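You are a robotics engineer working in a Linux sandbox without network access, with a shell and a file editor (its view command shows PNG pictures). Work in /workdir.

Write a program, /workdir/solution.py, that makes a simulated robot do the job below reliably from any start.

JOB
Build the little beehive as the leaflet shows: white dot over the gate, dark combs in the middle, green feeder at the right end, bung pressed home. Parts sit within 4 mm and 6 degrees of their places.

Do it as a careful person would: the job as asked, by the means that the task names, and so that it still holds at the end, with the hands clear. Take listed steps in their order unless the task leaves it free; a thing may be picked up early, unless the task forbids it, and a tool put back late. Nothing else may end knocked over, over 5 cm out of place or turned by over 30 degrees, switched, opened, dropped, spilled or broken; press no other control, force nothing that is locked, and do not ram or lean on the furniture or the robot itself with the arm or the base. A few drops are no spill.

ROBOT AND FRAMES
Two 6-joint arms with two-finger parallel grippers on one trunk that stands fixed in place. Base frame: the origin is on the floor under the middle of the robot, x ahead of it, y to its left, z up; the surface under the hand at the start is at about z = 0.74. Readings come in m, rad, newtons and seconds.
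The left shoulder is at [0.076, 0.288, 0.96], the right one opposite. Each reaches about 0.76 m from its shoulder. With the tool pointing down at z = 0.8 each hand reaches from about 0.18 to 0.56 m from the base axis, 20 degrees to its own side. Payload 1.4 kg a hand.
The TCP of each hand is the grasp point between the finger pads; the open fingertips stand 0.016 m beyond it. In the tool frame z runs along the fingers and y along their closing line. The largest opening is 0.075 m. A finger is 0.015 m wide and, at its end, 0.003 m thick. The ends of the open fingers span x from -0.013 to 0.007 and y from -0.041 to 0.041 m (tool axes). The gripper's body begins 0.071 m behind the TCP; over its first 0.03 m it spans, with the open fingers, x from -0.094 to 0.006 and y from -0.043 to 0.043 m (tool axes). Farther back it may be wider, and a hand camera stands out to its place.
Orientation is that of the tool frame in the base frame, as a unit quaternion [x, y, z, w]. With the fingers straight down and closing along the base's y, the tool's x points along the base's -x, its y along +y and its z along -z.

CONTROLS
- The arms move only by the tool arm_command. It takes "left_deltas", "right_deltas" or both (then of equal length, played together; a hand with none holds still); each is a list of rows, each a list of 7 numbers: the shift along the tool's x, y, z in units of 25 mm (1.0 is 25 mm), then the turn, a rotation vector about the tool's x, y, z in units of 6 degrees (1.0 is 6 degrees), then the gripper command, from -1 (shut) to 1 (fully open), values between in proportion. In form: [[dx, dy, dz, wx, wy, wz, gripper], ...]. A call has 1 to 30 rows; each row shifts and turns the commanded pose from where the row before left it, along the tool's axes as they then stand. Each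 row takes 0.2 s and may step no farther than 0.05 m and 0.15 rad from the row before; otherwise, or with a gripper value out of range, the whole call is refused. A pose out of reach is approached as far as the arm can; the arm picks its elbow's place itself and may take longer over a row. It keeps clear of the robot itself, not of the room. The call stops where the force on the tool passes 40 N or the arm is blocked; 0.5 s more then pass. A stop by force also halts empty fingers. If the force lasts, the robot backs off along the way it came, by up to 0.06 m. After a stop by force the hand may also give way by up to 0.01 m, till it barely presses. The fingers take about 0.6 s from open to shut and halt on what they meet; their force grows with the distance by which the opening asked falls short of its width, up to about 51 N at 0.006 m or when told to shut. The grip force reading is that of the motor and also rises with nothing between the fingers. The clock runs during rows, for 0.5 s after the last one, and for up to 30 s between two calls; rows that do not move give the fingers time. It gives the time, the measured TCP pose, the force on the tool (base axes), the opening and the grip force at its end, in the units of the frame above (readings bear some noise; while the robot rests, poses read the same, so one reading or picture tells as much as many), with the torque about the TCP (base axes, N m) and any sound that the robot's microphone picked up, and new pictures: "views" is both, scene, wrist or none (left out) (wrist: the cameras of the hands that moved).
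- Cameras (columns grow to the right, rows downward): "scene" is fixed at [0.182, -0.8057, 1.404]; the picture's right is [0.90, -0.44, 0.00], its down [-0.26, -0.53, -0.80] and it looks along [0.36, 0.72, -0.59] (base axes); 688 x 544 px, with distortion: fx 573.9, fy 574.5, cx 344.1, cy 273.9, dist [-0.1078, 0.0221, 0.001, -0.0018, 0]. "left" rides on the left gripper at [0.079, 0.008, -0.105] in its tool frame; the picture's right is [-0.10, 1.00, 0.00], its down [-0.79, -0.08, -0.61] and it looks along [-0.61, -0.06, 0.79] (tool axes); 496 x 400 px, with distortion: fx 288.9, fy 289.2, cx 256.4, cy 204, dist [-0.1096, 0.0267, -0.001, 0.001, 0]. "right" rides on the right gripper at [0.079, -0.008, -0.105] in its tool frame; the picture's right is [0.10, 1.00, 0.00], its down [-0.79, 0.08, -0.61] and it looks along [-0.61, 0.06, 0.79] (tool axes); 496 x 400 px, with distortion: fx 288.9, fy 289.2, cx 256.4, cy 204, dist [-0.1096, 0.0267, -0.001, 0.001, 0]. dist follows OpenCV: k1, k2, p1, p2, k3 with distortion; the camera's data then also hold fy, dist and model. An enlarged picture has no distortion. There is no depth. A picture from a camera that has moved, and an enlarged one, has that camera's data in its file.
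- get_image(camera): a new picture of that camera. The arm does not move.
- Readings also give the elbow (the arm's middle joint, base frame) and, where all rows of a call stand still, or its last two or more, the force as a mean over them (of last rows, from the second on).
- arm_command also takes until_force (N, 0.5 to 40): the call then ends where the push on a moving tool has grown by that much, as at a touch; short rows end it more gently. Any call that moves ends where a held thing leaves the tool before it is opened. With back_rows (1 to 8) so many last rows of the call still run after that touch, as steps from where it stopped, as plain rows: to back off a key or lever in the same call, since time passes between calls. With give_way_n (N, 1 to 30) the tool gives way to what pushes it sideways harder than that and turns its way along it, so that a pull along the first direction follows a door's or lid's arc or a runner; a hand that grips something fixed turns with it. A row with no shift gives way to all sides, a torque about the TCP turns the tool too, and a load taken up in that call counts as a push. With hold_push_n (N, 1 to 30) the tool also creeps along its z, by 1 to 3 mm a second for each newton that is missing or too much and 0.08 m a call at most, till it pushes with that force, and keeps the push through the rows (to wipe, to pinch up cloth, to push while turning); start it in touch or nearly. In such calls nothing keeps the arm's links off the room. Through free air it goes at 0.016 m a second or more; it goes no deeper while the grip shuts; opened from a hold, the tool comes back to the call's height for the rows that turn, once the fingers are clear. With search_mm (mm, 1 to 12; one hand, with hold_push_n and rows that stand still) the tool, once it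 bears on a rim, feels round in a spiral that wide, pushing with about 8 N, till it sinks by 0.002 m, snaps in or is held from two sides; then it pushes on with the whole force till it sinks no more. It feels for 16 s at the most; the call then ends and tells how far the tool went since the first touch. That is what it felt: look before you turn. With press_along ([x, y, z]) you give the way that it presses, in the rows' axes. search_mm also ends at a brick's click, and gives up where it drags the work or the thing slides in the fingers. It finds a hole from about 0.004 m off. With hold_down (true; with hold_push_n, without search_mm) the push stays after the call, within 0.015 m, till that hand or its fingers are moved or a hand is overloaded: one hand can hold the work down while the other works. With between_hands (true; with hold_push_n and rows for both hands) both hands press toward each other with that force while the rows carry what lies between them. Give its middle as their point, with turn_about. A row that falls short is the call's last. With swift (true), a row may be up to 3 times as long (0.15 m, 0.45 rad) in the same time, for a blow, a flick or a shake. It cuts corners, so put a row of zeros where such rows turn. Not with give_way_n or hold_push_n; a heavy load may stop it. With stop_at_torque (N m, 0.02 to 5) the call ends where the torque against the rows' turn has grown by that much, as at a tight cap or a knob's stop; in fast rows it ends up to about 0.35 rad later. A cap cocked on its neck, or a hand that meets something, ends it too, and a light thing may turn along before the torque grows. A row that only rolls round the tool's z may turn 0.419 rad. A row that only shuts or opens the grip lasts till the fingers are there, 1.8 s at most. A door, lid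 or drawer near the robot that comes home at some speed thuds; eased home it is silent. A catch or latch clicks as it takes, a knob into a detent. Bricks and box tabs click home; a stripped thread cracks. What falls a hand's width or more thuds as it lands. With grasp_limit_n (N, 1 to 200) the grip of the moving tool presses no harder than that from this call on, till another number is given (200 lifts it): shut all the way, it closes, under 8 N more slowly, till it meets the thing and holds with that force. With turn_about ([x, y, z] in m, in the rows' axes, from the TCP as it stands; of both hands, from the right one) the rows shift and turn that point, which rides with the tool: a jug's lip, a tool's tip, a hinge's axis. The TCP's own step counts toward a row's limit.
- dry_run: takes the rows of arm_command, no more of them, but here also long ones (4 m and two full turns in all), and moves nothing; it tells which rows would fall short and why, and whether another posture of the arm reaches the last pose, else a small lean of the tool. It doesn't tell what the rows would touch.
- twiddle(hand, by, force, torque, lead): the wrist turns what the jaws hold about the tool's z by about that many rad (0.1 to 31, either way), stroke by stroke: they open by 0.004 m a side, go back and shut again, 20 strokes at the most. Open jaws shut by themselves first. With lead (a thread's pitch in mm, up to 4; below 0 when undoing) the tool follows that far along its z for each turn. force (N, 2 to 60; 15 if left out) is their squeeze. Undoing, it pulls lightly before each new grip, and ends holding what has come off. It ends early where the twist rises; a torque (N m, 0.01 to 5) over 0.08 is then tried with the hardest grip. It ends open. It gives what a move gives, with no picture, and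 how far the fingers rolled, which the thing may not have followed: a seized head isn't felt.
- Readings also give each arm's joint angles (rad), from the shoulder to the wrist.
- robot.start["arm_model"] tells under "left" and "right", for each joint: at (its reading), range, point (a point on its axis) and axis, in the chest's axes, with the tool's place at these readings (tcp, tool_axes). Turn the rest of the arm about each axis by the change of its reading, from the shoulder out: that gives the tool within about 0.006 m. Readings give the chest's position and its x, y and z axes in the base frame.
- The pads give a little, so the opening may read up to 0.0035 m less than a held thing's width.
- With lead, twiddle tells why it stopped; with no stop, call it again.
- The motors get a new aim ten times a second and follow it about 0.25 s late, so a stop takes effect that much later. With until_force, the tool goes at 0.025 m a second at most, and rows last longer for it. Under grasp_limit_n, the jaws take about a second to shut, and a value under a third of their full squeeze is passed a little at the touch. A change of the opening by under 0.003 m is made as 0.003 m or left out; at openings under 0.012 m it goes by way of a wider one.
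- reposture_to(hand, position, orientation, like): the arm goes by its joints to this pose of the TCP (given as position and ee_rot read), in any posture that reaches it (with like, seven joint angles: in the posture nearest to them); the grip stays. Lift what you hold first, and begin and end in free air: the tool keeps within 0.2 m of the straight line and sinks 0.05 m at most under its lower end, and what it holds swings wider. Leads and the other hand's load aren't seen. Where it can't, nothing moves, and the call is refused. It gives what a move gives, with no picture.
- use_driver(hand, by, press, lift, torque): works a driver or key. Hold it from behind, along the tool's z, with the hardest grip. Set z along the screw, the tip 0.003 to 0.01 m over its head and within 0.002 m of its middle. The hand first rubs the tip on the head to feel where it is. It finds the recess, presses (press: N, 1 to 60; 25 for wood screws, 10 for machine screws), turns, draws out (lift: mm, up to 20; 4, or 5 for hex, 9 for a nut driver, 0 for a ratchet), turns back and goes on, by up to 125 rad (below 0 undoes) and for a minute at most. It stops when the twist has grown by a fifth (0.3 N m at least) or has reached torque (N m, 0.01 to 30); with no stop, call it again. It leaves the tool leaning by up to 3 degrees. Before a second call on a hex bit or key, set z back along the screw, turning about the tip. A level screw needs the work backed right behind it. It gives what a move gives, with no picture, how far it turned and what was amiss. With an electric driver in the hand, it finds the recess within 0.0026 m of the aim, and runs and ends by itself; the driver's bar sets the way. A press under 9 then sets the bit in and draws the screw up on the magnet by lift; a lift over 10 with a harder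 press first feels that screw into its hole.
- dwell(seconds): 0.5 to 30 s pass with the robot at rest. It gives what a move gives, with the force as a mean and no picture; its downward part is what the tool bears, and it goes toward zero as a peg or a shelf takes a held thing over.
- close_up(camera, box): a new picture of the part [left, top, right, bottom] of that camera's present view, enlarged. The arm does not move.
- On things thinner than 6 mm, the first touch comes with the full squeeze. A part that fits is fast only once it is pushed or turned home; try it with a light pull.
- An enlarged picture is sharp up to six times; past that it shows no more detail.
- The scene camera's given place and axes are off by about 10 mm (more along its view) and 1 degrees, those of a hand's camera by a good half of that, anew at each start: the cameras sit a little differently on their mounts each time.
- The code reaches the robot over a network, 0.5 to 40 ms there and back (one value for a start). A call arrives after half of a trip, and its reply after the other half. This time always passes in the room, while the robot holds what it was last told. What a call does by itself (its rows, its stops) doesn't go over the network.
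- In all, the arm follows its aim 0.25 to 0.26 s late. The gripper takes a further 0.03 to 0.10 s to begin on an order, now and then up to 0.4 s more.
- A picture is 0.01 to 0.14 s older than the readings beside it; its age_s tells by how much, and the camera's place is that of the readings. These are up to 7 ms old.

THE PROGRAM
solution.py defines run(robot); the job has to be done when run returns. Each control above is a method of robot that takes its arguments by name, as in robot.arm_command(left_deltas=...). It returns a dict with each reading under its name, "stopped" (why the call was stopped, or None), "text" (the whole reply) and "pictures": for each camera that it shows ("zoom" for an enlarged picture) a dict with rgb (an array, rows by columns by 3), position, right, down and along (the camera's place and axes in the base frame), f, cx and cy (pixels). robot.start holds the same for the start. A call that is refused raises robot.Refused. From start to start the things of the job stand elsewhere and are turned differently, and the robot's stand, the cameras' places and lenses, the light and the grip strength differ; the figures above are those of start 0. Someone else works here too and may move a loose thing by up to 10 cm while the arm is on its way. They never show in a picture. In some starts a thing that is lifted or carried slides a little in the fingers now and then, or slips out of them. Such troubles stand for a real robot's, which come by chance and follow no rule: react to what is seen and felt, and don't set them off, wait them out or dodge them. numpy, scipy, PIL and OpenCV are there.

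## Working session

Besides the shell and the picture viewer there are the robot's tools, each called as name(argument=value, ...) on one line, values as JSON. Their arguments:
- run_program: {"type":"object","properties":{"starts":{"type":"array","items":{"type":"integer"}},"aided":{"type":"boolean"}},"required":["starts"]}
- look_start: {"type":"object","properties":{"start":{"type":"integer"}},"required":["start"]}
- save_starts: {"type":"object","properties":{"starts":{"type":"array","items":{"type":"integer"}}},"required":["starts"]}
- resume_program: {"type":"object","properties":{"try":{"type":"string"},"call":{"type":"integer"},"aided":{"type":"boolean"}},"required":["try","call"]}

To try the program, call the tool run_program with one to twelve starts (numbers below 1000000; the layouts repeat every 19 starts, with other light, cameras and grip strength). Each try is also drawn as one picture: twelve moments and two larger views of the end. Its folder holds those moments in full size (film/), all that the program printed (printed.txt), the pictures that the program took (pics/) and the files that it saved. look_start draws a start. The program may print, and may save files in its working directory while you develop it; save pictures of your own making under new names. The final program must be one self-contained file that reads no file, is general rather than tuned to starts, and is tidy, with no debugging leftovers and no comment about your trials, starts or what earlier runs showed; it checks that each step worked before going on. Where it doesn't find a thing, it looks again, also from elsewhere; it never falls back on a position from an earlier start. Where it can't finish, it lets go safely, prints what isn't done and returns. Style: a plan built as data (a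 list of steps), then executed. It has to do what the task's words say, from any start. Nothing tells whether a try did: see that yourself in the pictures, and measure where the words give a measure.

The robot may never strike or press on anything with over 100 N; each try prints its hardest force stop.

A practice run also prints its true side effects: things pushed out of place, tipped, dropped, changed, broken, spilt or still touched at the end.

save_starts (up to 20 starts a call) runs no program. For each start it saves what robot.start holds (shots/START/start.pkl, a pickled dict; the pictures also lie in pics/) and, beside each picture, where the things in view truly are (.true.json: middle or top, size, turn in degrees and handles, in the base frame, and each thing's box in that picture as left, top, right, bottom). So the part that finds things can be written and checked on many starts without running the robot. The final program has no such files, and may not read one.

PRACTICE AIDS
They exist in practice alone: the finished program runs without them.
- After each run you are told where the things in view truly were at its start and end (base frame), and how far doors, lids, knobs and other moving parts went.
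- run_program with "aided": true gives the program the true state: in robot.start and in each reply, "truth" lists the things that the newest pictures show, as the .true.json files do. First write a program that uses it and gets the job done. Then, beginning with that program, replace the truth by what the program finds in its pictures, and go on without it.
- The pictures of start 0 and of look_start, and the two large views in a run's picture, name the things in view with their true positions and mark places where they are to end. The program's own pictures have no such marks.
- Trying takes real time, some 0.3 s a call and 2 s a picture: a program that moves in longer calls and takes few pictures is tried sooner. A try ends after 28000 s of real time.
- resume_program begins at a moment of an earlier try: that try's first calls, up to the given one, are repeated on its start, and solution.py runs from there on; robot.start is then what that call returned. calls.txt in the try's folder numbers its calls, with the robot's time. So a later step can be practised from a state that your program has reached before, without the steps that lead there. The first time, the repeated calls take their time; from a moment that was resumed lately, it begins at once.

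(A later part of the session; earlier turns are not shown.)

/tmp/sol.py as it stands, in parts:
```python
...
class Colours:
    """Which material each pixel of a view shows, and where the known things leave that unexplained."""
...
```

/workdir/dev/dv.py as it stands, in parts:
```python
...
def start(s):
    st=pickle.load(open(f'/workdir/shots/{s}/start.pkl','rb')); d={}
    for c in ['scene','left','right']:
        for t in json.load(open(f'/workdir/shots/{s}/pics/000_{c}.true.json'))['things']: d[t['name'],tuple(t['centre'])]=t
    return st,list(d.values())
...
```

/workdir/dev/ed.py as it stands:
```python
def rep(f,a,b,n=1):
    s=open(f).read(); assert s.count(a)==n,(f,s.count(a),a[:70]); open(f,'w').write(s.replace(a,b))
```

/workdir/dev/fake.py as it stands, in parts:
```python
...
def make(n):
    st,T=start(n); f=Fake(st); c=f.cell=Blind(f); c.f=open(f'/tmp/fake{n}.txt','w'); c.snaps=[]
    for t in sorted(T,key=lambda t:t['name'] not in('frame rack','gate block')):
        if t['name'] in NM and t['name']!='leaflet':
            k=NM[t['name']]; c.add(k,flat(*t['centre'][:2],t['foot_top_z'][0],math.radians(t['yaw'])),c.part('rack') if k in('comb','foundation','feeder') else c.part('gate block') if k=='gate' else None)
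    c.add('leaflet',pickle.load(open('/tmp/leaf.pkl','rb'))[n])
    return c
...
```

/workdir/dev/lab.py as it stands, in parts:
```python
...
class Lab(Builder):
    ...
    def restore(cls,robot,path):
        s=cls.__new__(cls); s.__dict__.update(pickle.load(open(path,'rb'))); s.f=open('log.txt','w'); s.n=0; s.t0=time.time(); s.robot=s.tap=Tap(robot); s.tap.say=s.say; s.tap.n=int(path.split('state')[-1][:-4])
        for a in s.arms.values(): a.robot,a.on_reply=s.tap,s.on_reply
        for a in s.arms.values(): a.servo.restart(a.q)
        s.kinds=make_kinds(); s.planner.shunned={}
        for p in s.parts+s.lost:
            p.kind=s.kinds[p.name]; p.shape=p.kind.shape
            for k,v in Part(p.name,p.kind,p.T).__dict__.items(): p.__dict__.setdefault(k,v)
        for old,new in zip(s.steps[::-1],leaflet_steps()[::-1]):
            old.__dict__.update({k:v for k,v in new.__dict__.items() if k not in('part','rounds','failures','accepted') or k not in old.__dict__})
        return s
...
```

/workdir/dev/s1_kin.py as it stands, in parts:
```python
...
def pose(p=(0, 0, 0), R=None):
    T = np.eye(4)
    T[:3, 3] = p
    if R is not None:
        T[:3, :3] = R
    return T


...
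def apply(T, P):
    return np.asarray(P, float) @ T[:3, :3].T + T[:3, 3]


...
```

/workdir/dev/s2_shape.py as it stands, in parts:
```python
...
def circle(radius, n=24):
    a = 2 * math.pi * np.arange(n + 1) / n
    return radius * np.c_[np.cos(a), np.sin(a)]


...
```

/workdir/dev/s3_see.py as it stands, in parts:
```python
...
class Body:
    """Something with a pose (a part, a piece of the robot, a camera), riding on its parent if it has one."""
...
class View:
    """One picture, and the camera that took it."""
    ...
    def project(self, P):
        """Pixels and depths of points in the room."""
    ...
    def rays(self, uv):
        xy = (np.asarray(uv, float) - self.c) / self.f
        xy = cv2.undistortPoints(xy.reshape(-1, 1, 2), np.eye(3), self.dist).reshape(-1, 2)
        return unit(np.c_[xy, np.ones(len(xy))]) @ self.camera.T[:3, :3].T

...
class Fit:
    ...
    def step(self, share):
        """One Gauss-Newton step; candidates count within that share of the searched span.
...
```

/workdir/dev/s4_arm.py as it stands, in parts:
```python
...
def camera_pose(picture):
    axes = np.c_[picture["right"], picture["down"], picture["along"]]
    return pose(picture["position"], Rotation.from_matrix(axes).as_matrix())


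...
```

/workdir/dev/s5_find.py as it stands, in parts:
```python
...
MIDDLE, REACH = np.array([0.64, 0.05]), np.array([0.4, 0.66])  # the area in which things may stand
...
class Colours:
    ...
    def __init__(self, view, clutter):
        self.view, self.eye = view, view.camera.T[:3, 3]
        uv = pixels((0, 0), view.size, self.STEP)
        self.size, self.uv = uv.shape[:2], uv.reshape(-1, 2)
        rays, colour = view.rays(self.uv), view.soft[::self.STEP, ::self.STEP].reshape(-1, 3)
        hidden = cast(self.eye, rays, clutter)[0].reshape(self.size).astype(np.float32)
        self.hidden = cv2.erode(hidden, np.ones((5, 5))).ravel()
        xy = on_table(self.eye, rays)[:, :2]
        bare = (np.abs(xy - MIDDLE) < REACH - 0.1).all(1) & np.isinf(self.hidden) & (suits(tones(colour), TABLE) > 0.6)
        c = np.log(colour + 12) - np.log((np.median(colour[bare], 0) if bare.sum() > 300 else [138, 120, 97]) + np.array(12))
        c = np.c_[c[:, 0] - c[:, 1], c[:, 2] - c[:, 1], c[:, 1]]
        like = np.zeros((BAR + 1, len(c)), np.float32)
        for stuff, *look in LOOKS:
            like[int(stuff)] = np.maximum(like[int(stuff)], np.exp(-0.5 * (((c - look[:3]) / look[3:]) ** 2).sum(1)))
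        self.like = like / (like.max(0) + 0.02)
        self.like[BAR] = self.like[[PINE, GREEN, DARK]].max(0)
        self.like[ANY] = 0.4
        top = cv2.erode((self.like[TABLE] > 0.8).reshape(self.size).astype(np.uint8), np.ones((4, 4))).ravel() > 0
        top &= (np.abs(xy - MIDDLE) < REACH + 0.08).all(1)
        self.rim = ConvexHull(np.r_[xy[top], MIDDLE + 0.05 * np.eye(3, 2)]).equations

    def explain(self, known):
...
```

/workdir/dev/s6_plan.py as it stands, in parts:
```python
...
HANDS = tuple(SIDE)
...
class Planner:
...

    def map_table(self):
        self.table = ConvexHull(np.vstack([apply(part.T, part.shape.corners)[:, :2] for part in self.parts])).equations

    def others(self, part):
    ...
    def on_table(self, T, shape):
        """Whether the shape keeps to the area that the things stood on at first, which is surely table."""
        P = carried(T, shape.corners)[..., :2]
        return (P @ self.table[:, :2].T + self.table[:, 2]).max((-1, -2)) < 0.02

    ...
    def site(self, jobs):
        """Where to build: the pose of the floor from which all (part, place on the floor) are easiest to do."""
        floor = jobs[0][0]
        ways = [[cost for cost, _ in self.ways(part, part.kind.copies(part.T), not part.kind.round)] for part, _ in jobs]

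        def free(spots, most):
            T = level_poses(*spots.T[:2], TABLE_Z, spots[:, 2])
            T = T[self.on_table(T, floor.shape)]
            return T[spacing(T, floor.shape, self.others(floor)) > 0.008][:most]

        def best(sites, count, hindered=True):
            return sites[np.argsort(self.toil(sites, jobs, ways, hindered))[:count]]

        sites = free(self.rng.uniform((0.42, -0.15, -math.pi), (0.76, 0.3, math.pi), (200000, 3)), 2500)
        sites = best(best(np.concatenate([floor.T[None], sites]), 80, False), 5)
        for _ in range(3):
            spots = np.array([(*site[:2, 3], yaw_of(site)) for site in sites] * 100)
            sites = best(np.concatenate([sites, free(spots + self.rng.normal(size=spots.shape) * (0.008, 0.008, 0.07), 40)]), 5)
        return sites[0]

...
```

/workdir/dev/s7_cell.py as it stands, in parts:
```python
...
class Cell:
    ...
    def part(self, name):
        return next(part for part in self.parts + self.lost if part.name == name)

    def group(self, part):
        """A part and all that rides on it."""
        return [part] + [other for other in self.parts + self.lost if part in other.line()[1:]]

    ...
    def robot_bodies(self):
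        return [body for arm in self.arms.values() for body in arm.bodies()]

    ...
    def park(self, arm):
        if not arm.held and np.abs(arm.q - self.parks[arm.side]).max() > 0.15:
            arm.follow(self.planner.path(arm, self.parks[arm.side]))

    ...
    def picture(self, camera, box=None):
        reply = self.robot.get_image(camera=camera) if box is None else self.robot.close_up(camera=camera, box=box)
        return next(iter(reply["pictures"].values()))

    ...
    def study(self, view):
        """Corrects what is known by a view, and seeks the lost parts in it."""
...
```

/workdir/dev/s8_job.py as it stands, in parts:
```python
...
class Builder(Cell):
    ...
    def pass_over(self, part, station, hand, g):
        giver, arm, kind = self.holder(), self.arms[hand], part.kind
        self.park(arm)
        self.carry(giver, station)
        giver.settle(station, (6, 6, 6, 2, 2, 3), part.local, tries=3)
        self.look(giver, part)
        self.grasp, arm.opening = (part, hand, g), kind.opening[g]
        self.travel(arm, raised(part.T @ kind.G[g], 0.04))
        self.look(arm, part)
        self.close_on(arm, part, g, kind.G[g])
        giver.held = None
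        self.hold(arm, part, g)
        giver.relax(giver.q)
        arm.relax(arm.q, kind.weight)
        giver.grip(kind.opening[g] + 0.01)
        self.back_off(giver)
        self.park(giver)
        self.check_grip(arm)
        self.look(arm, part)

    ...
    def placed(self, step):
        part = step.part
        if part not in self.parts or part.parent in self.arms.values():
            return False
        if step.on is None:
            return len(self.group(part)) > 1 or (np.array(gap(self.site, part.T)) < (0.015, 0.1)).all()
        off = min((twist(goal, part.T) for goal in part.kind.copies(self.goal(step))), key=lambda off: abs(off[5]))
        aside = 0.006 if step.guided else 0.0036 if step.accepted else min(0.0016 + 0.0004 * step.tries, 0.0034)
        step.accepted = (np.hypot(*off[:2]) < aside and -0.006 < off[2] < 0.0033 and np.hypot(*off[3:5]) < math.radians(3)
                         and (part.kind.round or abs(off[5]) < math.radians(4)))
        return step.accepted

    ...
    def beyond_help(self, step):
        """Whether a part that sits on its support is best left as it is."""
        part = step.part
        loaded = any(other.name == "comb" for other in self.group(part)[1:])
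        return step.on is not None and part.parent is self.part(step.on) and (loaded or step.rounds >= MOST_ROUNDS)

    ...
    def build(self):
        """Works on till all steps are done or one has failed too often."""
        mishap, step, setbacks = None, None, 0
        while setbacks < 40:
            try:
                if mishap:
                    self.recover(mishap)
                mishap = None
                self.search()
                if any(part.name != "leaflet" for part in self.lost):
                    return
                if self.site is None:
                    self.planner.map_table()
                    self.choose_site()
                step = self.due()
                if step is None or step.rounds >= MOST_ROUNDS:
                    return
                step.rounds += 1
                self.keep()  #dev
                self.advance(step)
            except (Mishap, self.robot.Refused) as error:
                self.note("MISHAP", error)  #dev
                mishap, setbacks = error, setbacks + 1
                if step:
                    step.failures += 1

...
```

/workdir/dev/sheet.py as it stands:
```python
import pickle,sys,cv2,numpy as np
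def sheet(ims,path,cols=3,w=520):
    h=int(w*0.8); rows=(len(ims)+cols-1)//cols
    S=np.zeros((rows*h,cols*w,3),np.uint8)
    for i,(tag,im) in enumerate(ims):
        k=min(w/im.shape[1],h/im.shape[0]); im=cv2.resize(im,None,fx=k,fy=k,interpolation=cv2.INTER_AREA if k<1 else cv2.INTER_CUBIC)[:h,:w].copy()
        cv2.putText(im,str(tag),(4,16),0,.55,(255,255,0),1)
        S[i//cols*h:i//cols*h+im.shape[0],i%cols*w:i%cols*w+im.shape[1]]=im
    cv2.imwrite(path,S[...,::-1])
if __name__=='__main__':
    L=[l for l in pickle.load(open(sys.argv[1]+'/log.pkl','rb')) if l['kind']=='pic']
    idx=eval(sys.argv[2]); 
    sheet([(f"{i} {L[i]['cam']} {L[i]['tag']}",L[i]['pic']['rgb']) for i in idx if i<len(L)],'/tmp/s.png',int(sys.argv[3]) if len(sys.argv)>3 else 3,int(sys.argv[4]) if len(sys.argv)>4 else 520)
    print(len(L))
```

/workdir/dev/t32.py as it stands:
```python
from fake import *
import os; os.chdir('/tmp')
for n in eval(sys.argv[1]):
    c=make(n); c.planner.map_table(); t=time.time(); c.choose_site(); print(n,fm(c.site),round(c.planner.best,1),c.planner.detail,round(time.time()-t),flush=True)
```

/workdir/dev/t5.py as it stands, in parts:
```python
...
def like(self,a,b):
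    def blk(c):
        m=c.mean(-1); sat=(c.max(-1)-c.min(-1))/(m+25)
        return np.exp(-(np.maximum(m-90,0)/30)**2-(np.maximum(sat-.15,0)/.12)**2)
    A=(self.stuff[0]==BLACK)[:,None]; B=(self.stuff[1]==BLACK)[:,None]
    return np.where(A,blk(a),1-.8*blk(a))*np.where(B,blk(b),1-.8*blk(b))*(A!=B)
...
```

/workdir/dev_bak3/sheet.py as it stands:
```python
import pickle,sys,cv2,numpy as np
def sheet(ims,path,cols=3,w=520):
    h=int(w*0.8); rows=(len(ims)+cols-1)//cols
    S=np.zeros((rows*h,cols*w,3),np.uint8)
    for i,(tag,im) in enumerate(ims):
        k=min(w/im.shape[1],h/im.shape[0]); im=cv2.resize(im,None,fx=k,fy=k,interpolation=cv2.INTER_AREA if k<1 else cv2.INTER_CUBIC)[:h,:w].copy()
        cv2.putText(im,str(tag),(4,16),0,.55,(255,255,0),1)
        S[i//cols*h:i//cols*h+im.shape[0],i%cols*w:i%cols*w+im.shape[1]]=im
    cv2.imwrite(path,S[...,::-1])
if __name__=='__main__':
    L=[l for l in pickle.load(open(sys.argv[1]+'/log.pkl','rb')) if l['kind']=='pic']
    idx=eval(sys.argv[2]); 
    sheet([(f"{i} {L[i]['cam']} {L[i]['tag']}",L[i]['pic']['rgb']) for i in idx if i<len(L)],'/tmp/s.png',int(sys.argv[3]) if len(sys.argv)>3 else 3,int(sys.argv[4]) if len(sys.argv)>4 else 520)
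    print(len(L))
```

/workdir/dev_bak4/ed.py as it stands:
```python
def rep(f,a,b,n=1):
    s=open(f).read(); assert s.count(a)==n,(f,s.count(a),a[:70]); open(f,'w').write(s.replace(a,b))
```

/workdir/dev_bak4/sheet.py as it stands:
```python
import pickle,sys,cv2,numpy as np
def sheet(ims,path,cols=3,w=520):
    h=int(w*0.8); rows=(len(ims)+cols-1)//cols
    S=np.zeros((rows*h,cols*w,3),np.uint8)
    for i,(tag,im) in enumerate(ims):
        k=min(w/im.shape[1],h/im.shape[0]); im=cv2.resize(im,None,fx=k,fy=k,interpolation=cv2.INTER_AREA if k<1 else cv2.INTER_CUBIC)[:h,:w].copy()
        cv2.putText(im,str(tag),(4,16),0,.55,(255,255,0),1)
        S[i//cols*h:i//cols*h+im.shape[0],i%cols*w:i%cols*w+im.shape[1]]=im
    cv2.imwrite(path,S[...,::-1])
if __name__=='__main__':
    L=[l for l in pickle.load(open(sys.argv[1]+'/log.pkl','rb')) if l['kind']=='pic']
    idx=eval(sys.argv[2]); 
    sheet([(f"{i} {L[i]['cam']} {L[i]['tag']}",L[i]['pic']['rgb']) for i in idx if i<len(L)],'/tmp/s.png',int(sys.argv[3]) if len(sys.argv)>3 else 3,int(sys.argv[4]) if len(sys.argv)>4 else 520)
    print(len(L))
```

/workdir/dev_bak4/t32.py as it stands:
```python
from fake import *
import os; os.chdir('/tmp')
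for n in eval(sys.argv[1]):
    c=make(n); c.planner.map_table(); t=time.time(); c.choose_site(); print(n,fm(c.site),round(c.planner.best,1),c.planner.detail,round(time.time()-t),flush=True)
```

```bash
cd /workdir/dev; export OMP_NUM_THREADS=1 OPENBLAS_NUM_THREADS=1; python3 - <<'E'
from ed import rep
rep('s8_job.py','''aside = 0.006 if step.guided else 0.0036 if step.accepted else min(0.0016 + 0.0004 * step.tries, 0.0034)''','''aside = 0.006 if step.guided else min(0.0017 + 0.0004 * step.tries + 0.001 * step.accepted, 0.0035)''')
rep('s8_job.py','''loaded = any(other.name == "comb" for other in self.group(part)[1:])''','''loaded = part.name == "box" and len(self.group(part)) > 1''')
rep('lab.py',"not in('part','rounds','failures','accepted')","not in('part','rounds','failures','accepted','tries','aim_off')")
E
(python3 fake.py "[16,0]" > /tmp/a.txt &  python3 fake.py "[3,2]" > /tmp/b.txt; wait); cat /tmp/a.txt /tmp/b.txt; grep -h "ROUTE\|MISH" /tmp/fake16.txt /tmp/fake3.txt | cut -c1-200
```

```text
Not done: bung, roof
16 ok ['bung', 'roof'] 255 107
The beehive is built.
0 ok [] 224 69
The beehive is built.
3 ok [] 230 83
The beehive is built.
2 ok [] 212 69
[0 0s 28] ROUTE floor (697,105,740,-96) l35[-34 -68]>(649,14,740,-119) 0.5
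[13 21s 32] ROUTE gate (533,147,746,-95) l12[0 0]>(474,157,740,73)r54[0 0]>(596,43,758,61) 11.6
[23 40s 34] ROUTE gate (474,157,740,73) r54[0 0]>(596,43,758,61) 1.9
[42 81s 36] ROUTE box (723,486,740,74) l70[-34  66]>(745,438,740,-15)l62[-111    0]>(671,2,758,-119) 21.6
[55 119s 38] ROUTE box (751,439,740,-15) l62[-111    0]>(671,2,758,-119) 6.9
[69 145s 40] ROUTE comb (528,-184,749,-98) l70[  0 -14]>(679,17,769,-119) 2.7
[85 174s 43] ROUTE comb (506,-347,749,-98) r45[  0 -28]=(350,-60,870,0)l62[ 0 28]>(663,-13,769,61) 10.2
[116 245s 47] ROUTE foundation (534,-144,749,-98) l70[0 0]>(712,76,769,-119) 2.4
[132 271s 50] ROUTE foundation (517,-265,749,-98) r45[  0 -28]=(350,-60,870,0)l62[ 0 28]>(696,46,769,61) 10.2
[164 346s 55] ROUTE foundation (511,-306,749,-98) r70[  0 -42]>(646,-43,769,-119) 5.6
[184 392s 57] ROUTE feeder (523,-225,749,-98) r70[0 0]>(629,-72,769,-119) 2.4
[200 419s 60] ROUTE crown board (512,395,740,-91) l54[ 1 -8]>(671,2,868,-119) 4.4
[216 461s 68] ROUTE bung (500,25,740,134) l54[4 7]>(671,2,878,101) 12.6
[221 471s 69] MISHAP out of reach
[221 471s 71] ROUTE bung (500,25,779,134) >(671,2,878,101) 11.8
[221 471s 71] MISHAP out of reach
[221 471s 74] ROUTE bung (500,25,779,134) >(492,26,740,50)l54[4 7]>(671,2,878,101) 22.4
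[226 479s 78] ROUTE bung (492,25,740,50) l54[-7  3]>(671,2,878,1) 12.6
[230 487s 80] MISHAP out of reach
[230 487s 82] ROUTE bung (492,25,779,50) >(671,2,878,1) 11.8
[230 487s 82] MISHAP out of reach
[230 487s 85] ROUTE bung (492,25,779,50) >(671,2,878,1) 11.8
[230 487s 85] MISHAP out of reach
[230 487s 87] ROUTE bung (492,25,779,50) >(491,22,740,-22)l54[-4 -7]>(671,2,878,-79) 22.4
[235 495s 91] ROUTE bung (491,21,740,-22) l54[-4 -7]>(671,2,878,-79) 12.6
[239 502s 92] MISHAP out of reach
[239 502s 94] ROUTE bung (491,22,780,-22) >(671,2,878,-79) 11.8
[239 502s 94] MISHAP out of reach
[239 502s 96] ROUTE bung (491,22,780,-22) >(671,2,878,-79) 11.8
[239 502s 96] MISHAP out of reach
[239 502s 98] ROUTE bung (491,22,780,-22) >(488,28,740,-39)l54[-1 -8]>(671,2,878,-99) 22.4
[244 508s 102] ROUTE bung (488,27,740,-39) l54[-7 -3]>(671,2,878,-39) 12.6
[248 514s 103] MISHAP out of reach
[0 0s 33] ROUTE floor (652,7,740,-95) l45[ 34 -68]>(658,9,740,-151)l54[ 34 -68]>(638,4,740,136) 11.5
[14 31s 36] ROUTE floor (665,5,740,-151) l54[ 34 -68]>(638,4,740,136) 1.3
[23 47s 38] ROUTE gate (479,104,746,-86) l54[-12   0]>(693,49,758,-45) 3.6
[36 69s 40] ROUTE box (699,390,740,89) l62[111   0]>(633,-12,758,135) 6.0
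[53 101s 43] ROUTE comb (450,-172,749,-90) r70[ 0 20]>(645,-24,769,-45) 2.4
[75 148s 45] ROUTE comb (449,-336,749,-90) r70[ 0 20]>(621,0,769,-45) 2.8
[92 182s 47] ROUTE foundation (451,-131,749,-90) r70[0 0]>(693,-72,769,-45) 2.4
[109 210s 50] ROUTE foundation (450,-254,749,-90) r62[  0 -14]>(669,-48,769,-45) 1.8
[126 240s 53] ROUTE foundation (449,-295,749,-90) r54[0 0]>(597,24,769,-45) 1.6
[144 272s 55] ROUTE feeder (450,-213,749,-90) r54[0 0]>(572,48,769,-45) 1.3
[162 302s 59] ROUTE crown board (505,386,740,-103) l54[8 0]>(633,-12,868,135) 2.7
[178 344s 65] ROUTE bung (402,-2,740,-118) r54[ 6 -5]>(633,-12,878,-105) 1.4
[202 398s 70] ROUTE roof (819,-305,740,-2) r70[-32   0]=(350,-60,920,80)l62[32  0]>(633,-12,856,135) 13.2
```

```bash
cd /workdir/dev; export OMP_NUM_THREADS=1 OPENBLAS_NUM_THREADS=1; cat > t43.py <<'E'
from fake import *
from sheet import sheet
import os; os.chdir('/tmp')
ims=[]
for n in eval(sys.argv[1]):
    st,T=start(n); scene=Body('scene',None,camera_pose(st['pictures']['scene'])); v=View(st['pictures']['scene'],scene)
    im=v.rgb[...,::-1].copy()
    for x in (.25,.3,.35,.4,.45):
        P=np.c_[np.full(40,x),np.linspace(-.55,.7,40),np.full(40,.74)]; uv=v.project(P)[0]
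        for p in uv[::2]: cv2.circle(im,tuple(int(k) for k in p),1,(0,0,255) if x in(.3,.4) else (255,0,0),-1)
    ims.append((n,im))
sheet(ims,'/tmp/s.png',3,600)
E
python3 t43.py "[16,3,17,0,8,12]"
```

```text
(no output)
```

View /tmp/s.png

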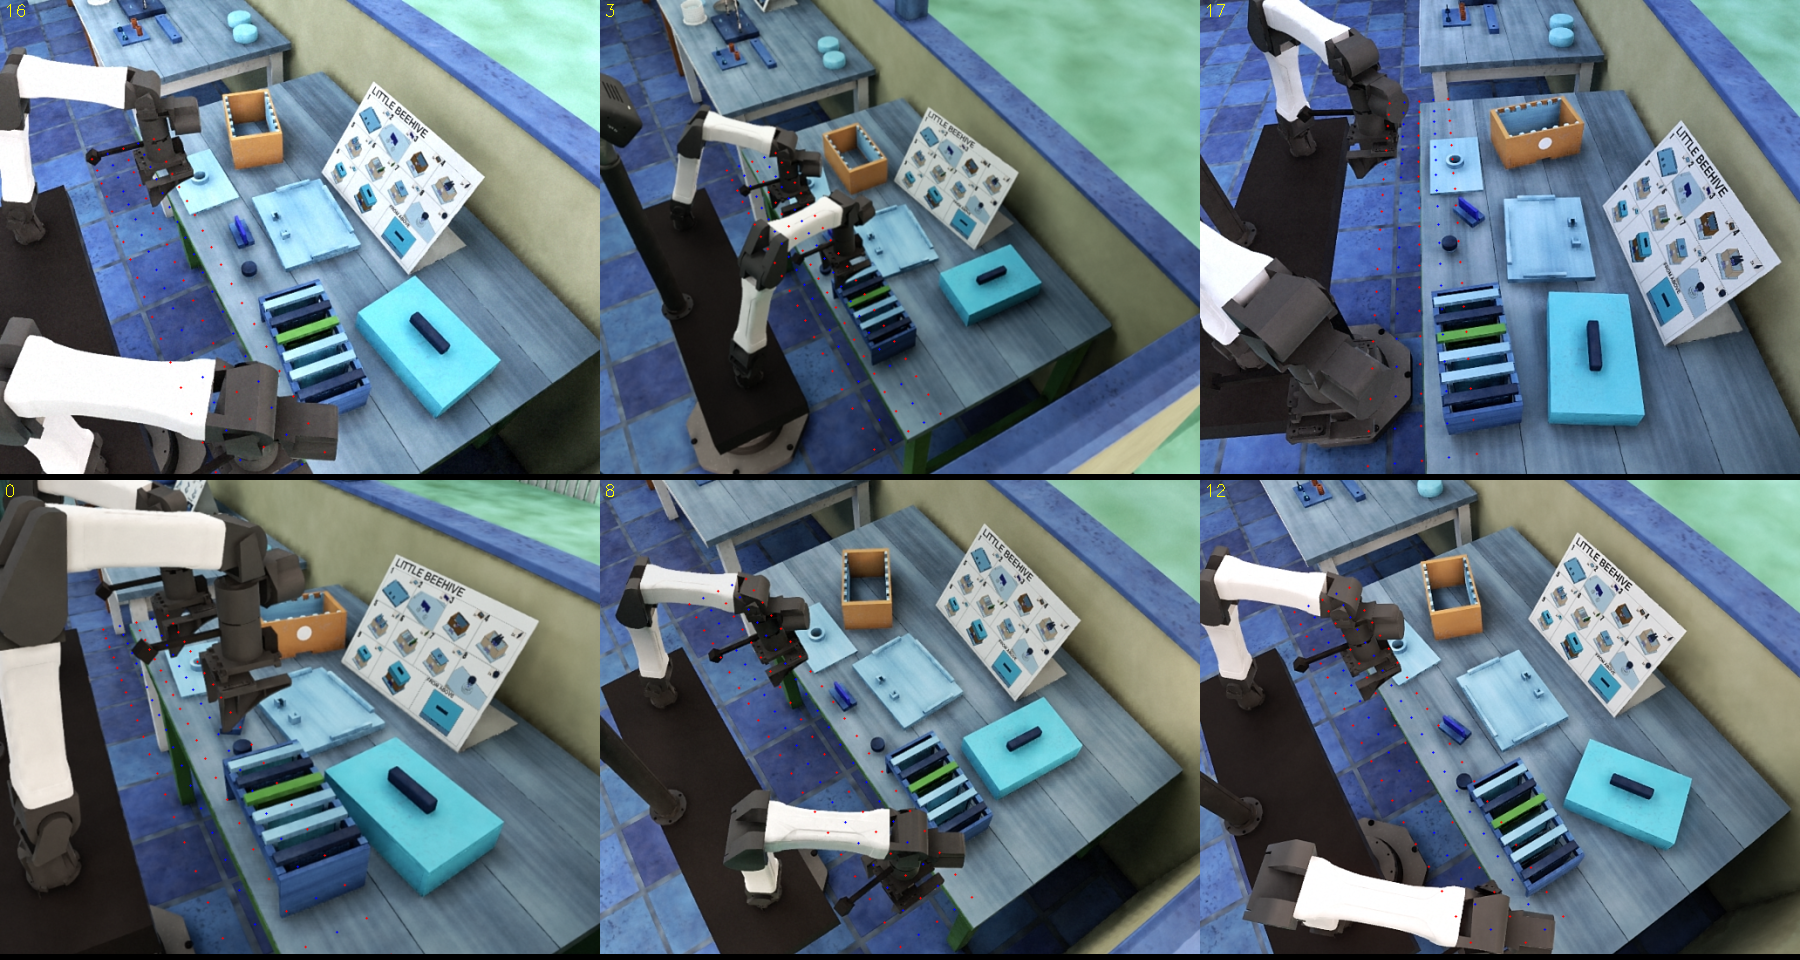

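```bash
cd /workdir/dev; export OMP_NUM_THREADS=1 OPENBLAS_NUM_THREADS=1; cat > t43.py <<'E'
from fake import *
from sheet import sheet
import os; os.chdir('/tmp')
ims=[]
for n in eval(sys.argv[1]):
    c=make(n); v=c.overview; col=Colours(v,c.robot_bodies()+c.room[1:2])
    xy=on_table(col.eye,v.rays(col.uv))[:,:2]
    top=cv2.erode((col.like[TABLE]>0.8).reshape(col.size).astype(np.uint8),np.ones((4,4)))
    top=(top.ravel()>0)&(np.abs(xy-MIDDLE)<REACH+0.08).all(1)&np.isinf(col.hidden)
    im=v.rgb.copy()
    for p in col.uv[top][::3]: im[int(p[1]),int(p[0])]=(0,0,255)
    H=xy[top][ConvexHull(xy[top]).vertices]
    cv2.polylines(im,[v.project(np.c_[H,np.full(len(H),.74)])[0].astype(np.int32)],True,(0,255,0),1)
    mx=min(apply(p.T,p.shape.corners)[:,0].min() for p in c.parts)
    print(n,round(mx,3),round(H[:,0].min(),3))
    ims.append((n,im[100:,100:500]))
sheet(ims,'/tmp/s.png',7,260)
E
python3 t43.py "range(19)" | tr '\n' ';'
```

```text
0 0.332 0.287;1 0.29 0.264;2 0.331 0.233;3 0.376 0.286;4 0.379 0.359;5 0.327 0.274;6 0.333 0.301;7 0.355 0.326;8 0.444 0.179;9 0.285 0.188;10 0.283 0.26;11 0.277 0.161;12 0.388 0.369;13 0.336 0.256;14 0.278 0.2;15 0.331 0.328;16 0.432 0.421;17 0.388 0.354;18 0.376 0.362;
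```

View /tmp/s.png

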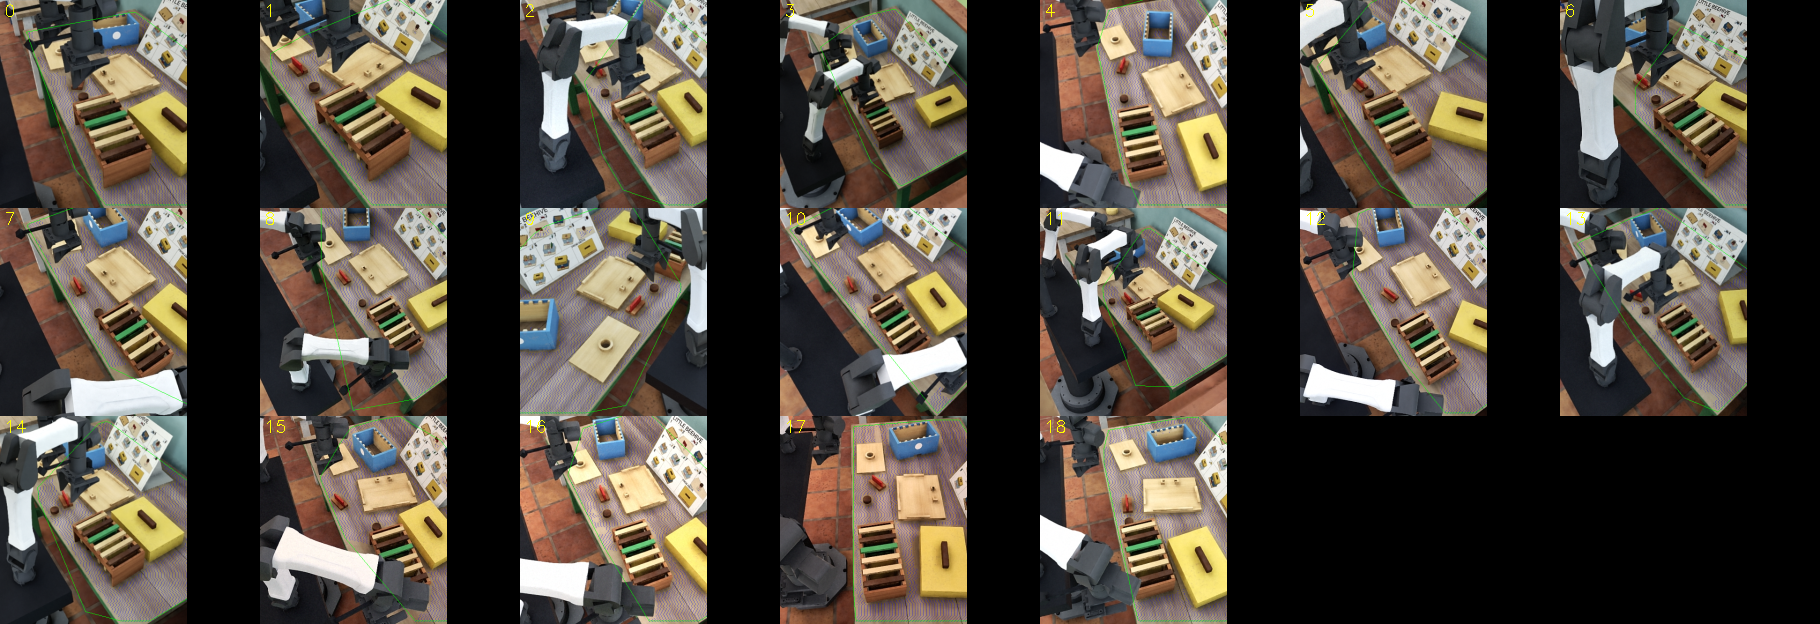

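```bash
cd /workdir/dev; export OMP_NUM_THREADS=1 OPENBLAS_NUM_THREADS=1; python3 - <<'E'
from ed import rep
rep('s5_find.py','''        self.rim = ConvexHull(np.r_[xy[top], MIDDLE + 0.05 * np.eye(3, 2)]).equations
''','''        self.table = np.r_[xy[top], MIDDLE + 0.05 * np.eye(3, 2)]
        self.rim = ConvexHull(self.table).equations
''')
rep('s6_plan.py','''    def map_table(self):
        self.table = ConvexHull(np.vstack([apply(part.T, part.shape.corners)[:, :2] for part in self.parts])).equations
''','''    def map_table(self, seen):
        """Notes the area that the things stand on and, from the points seen of it, where the table begins."""
        used = np.vstack([apply(part.T, part.shape.corners)[:, :2] for part in self.parts])
        self.table = ConvexHull(used).equations
        near = min(np.percentile(seen[:, 0], 0.1), used[:, 0].min()) - 0.015
        self.room[0].local = pose((max(near - self.room[0].shape.lo[0], 0.0), 0, 0))
''')
rep('s8_job.py','self.planner.map_table()','self.planner.map_table(Colours(self.overview, []).table)')
rep('s7_cell.py','''            self.park(arm)
        self.study(View(self.picture("scene"), self.scene))
        for hand in HANDS:
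''','''            self.park(arm)
        self.overview = View(self.picture("scene"), self.scene)
        self.study(self.overview)
        for hand in HANDS:
''')
rep('t32.py','c.planner.map_table()','c.planner.map_table(Colours(c.overview,[]).table); print(round(c.room[0].local[0,3]+.25,3),end=" ")')
E
(python3 t32.py "[16,3,0,5,12]" > /tmp/a.txt &  python3 t32.py "[17,8,4,6,18]" > /tmp/b.txt; wait); cat /tmp/a.txt /tmp/b.txt
```

```text
0.407 16 (647,15,740,-117) 83.3 [ 2.  11.6 21.9  2.7 10.1  2.1 10.2  3.6  2.1  1.7  2.4 12.9] 22
0.336 3 (638,4,740,136) 49.8 [13.   2.5  5.5  2.5  2.7  2.1  1.9  1.4  1.3  2.6  1.3 13.2] 23
0.308 0 (566,-34,740,-99) 22.3 [1.5 0.6 2.6 1.4 1.2 2.5 1.9 0.9 0.8 1.2 0.9 6.8] 23
0.312 5 (576,9,740,-97) 22.4 [1.6 0.6 3.7 1.8 1.5 1.3 3.5 1.3 0.9 0.9 1.  4.4] 26
0.355 12 (598,82,740,123) 32.1 [ 2.7  1.3  2.2  1.4  1.5  1.5  1.4  1.6  1.7  0.9  0.9 15.2] 16
0.347 17 (609,-37,740,-62) 53.2 [16.7  0.9  1.8  1.3  1.3  1.3  1.3  1.4  1.7  3.8  1.3 20.5] 25
0.407 8 (663,2,740,-49) 44.7 [ 2.3  1.3  3.6  2.2  2.3  1.9  2.   2.7  4.9  6.   2.  13.5] 18
0.345 4 (573,39,740,123) 37.3 [ 3.1  1.1  6.6  1.   1.1  1.1  1.   1.1  1.2  0.6  0.9 18.7] 23
0.287 6 (608,38,740,-75) 36.8 [ 1.9  0.5  2.   1.9  1.8  1.7  3.1  1.7  1.5  1.2  1.3 18.2] 18
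0.349 18 (613,-57,740,149) 27.5 [2.3 1.3 2.1 1.9 1.4 2.6 1.8 0.9 0.9 4.3 0.9 7.2] 19
```

```bash
cd /workdir/dev; export OMP_NUM_THREADS=1 OPENBLAS_NUM_THREADS=1; python3 - <<'E'
from ed import rep
rep('s6_plan.py','''        sites = free(self.rng.uniform((0.42, -0.15, -math.pi), (0.76, 0.3, math.pi), (200000, 3)), 2500)
''','''        spots = self.rng.uniform((0.42, -0.15, -math.pi), (0.76, 0.3, math.pi), (300000, 3))
        sites = free(spots[np.argsort(spots[:, 0] + self.rng.exponential(0.15, len(spots)))], 2500)
''')
E
(python3 t32.py "[16,3,0,5,12]" > /tmp/a.txt &  python3 t32.py "[17,8,4,6,18]" > /tmp/b.txt; wait); cat /tmp/a.txt /tmp/b.txt
```

```text
0.407 16 (649,14,740,-118) 83.3 [ 2.  11.5 21.9  2.7 10.1  2.1 10.2  3.9  2.1  1.7  2.4 12.8] 18
0.336 3 (638,-4,740,134) 50.4 [12.4  3.4  5.4  2.8  2.5  2.4  1.7  1.5  1.3  2.6  1.3 13.2] 23
0.308 0 (567,-34,740,-99) 22.4 [1.5 0.6 2.6 1.4 1.2 2.5 1.9 0.9 0.8 1.2 0.9 6.9] 25
0.312 5 (574,4,740,-97) 21.8 [1.9 0.6 3.7 1.7 1.4 1.3 3.2 1.3 0.9 0.9 1.  4. ] 29
0.355 12 (599,80,740,122) 32.1 [ 2.7  1.3  2.2  1.4  1.4  1.5  1.4  1.5  1.7  0.9  0.9 15.2] 20
0.347 17 (610,-31,740,-60) 52.7 [16.2  0.9  1.8  1.3  1.4  1.3  1.3  1.5  1.8  3.8  1.3 20.3] 21
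0.407 8 (614,-24,740,-43) 39.1 [ 5.9  0.9  2.4  1.4  1.9  1.3  1.3  2.7  4.3  2.8  1.3 12.9] 20
0.345 4 (572,43,740,125) 37.2 [ 3.1  0.9  6.6  1.   1.1  1.2  1.1  1.   1.1  0.6  0.9 18.7] 26
0.287 6 (577,29,740,-99) 35.2 [ 1.8  0.5  3.   2.7  1.8  1.7 10.   1.3  1.1  0.9  0.9  9.6] 22
0.349 18 (610,-72,740,145) 27.3 [2.4 1.4 2.1 1.8 1.  2.5 1.7 0.9 0.7 4.5 0.9 7.5] 23
```

```bash
cd /workdir/dev; export OMP_NUM_THREADS=1 OPENBLAS_NUM_THREADS=1; cat ../solution.py; (python3 fake.py "[16]" > /tmp/a.txt &  python3 fake.py "[8]" > /tmp/b.txt; wait); cat /tmp/a.txt /tmp/b.txt
```

```text
import sys; sys.path.insert(0,'/workdir/dev')
from lab import *
def run(robot): go(robot)
The beehive is built.
16 ok [] 261 60
The beehive is built.
8 ok [] 215 58
```

run_program(starts=[73,57,59,60], aided=true)

```text
start 73: the program ran to its end; ended at 835 s after 394 calls; force stops 0; side effects: none; picture: runs/021_start73/film.png
truly, at the start (base frame, m): hive floor middle [0.697, 0.105, 0.758], turned -96.0 degrees; entrance gate middle [0.533, 0.147, 0.765], turned -95.0 degrees; hive box middle [0.723, 0.486, 0.795], turned 74.0 degrees; foundation frame middle [0.534, -0.143, 0.797], turned -98.0 degrees; foundation frame middle [0.517, -0.265, 0.797], turned -98.0 degrees; comb frame middle [0.528, -0.184, 0.797], turned -98.0 degrees; comb frame middle [0.506, -0.346, 0.797], turned -98.0 degrees; foundation frame middle [0.512, -0.306, 0.797], turned -98.0 degrees; frame feeder middle [0.523, -0.225, 0.797], turned -98.0 degrees; crown board middle [0.512, 0.395, 0.752], turned -91.0 degrees; hive roof middle [0.749, -0.342, 0.785], turned -84.0 degrees; cork bung middle [0.5, 0.026, 0.755], turned 134.0 degrees; gate block middle [0.533, 0.147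, 0.748], turned -95.0 degrees; frame rack middle [0.52, -0.245, 0.789], turned -98.0 degrees
truly, at the end (base frame, m): hive floor middle [0.674, 0.001, 0.758], turned -63.0 degrees; entrance gate middle [0.614, -0.03, 0.778], turned -63.0 degrees; hive box middle [0.69, 0.009, 0.813], turned -63.0 degrees; foundation frame middle [0.534, -0.143, 0.797], turned -98.0 degrees; foundation frame middle [0.517, -0.265, 0.797], turned -98.0 degrees; comb frame middle [0.44, 0.145, 0.801], turned 8.0 degrees; comb frame middle [0.683, 0.024, 0.817], turned -63.0 degrees; foundation frame middle [0.512, -0.306, 0.797], turned -98.0 degrees; frame feeder middle [0.523, -0.225, 0.797], turned -98.0 degrees; crown board middle [0.512, 0.395, 0.752], turned -91.0 degrees; hive roof middle [0.749, -0.342, 0.785], turned -84.0 degrees; cork bung middle [0.5, 0.026, 0.755], turned 134.0 degrees; gate block middle [0.532, 0.147, 0.748], turned -95.0 degrees; frame rack middle [0.52, -0.245, 0.789], turned -98.0 degrees
Not found: the comb
Not done: comb, foundation, foundation, foundation, feeder, crown board, bung, roof

start 57: the program ran to its end; ended at 944 s after 515 calls; force stops 0; side effects: none; picture: runs/021_start57/film.png
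truly, at the start (base frame, m): hive floor middle [0.608, 0.014, 0.758], turned -86.0 degrees; entrance gate middle [0.429, 0.048, 0.765], turned -120.0 degrees; hive box middle [0.709, 0.323, 0.795], turned -7.0 degrees; foundation frame middle [0.411, -0.193, 0.797], turned -92.0 degrees; foundation frame middle [0.407, -0.316, 0.797], turned -92.0 degrees; comb frame middle [0.409, -0.234, 0.797], turned -92.0 degrees; comb frame middle [0.404, -0.398, 0.797], turned -92.0 degrees; foundation frame middle [0.405, -0.357, 0.797], turned -92.0 degrees; frame feeder middle [0.408, -0.275, 0.797], turned -92.0 degrees; crown board middle [0.431, 0.3, 0.752], turned -94.0 degrees; hive roof middle [0.608, -0.347, 0.785], turned -82.0 degrees; cork bung middle [0.41, -0.062, 0.755], turned -102.0 degrees; frame rack middle [0.407, -0.295, 0.789], turned -92.0 degrees; gate block middle [0.429, 0.048, 0.748], turned -120.0 degrees
truly, at the end (base frame, m): hive floor middle [0.568, -0.027, 0.758], turned -98.0 degrees; entrance gate middle [0.502, -0.017, 0.778], turned -98.0 degrees; hive box middle [0.585, -0.029, 0.813], turned -98.0 degrees; crown board middle [0.583, -0.028, 0.88], turned -98.0 degrees; hive roof middle [0.585, -0.028, 0.901], turned 82.0 degrees; frame rack middle [0.411, -0.294, 0.789], turned -92.0 degrees; gate block middle [0.429, 0.049, 0.748], turned -120.0 degrees
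The beehive is built.

start 59: the program ran to its end; ended at 1252 s after 706 calls; force stops 0; side effects: none; picture: runs/021_start59/film.png
truly, at the start (base frame, m): hive floor middle [0.616, 0.057, 0.758], turned -80.0 degrees; entrance gate middle [0.412, 0.152, 0.765], turned -94.0 degrees; hive box middle [0.713, 0.446, 0.795], turned -137.0 degrees; foundation frame middle [0.404, -0.167, 0.797], turned -91.0 degrees; foundation frame middle [0.402, -0.29, 0.797], turned -91.0 degrees; comb frame middle [0.404, -0.208, 0.797], turned -91.0 degrees; comb frame middle [0.401, -0.372, 0.797], turned -91.0 degrees; foundation frame middle [0.402, -0.331, 0.797], turned -91.0 degrees; frame feeder middle [0.403, -0.249, 0.797], turned -91.0 degrees; crown board middle [0.471, 0.355, 0.752], turned -98.0 degrees; hive roof middle [0.619, -0.284, 0.785], turned -94.0 degrees; cork bung middle [0.368, -0.006, 0.755], turned -134.0 degrees; frame rack middle [0.403, -0.27, 0.789], turned -91.0 degrees; gate block middle [0.412, 0.152, 0.748], turned -94.0 degrees
truly, at the end (base frame, m): hive floor middle [0.547, 0.011, 0.758], turned 163.0 degrees; hive box middle [0.542, -0.006, 0.813], turned 163.0 degrees; hive roof middle [0.544, -0.005, 0.901], turned 163.0 degrees; gate block middle [0.412, 0.152, 0.748], turned -94.0 degrees
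Not done: box

start 60: the program ran to its end; ended at 880 s after 478 calls; force stops 0; side effects: none; picture: runs/021_start60/film.png
truly, at the start (base frame, m): hive floor middle [0.652, 0.007, 0.758], turned -95.0 degrees; entrance gate middle [0.479, 0.104, 0.765], turned -86.0 degrees; hive box middle [0.699, 0.39, 0.795], turned 89.0 degrees; foundation frame middle [0.451, -0.131, 0.797], turned -90.0 degrees; foundation frame middle [0.45, -0.254, 0.797], turned -90.0 degrees; comb frame middle [0.45, -0.172, 0.797], turned -90.0 degrees; comb frame middle [0.449, -0.336, 0.797], turned -90.0 degrees; foundation frame middle [0.449, -0.295, 0.797], turned -90.0 degrees; frame feeder middle [0.45, -0.213, 0.797], turned -90.0 degrees; crown board middle [0.504, 0.386, 0.752], turned -103.0 degrees; hive roof middle [0.819, -0.305, 0.785], turned -2.0 degrees; cork bung middle [0.402, -0.002, 0.755], turned -117.0 degrees; gate block middle [0.479, 0.104, 0.748], turned -86.0 degrees; frame rack middle [0.45, -0.233, 0.789], turned -90.0 degrees
truly, at the end (base frame, m): hive floor middle [0.606, -0.031, 0.758], turned 130.0 degrees; hive box middle [0.593, -0.043, 0.813], turned 130.0 degrees; hive roof middle [0.593, -0.042, 0.901], turned 130.0 degrees; frame rack middle [0.452, -0.231, 0.789], turned -90.0 degrees; gate block middle [0.477, 0.104, 0.748], turned -86.0 degrees
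The beehive is built.
```

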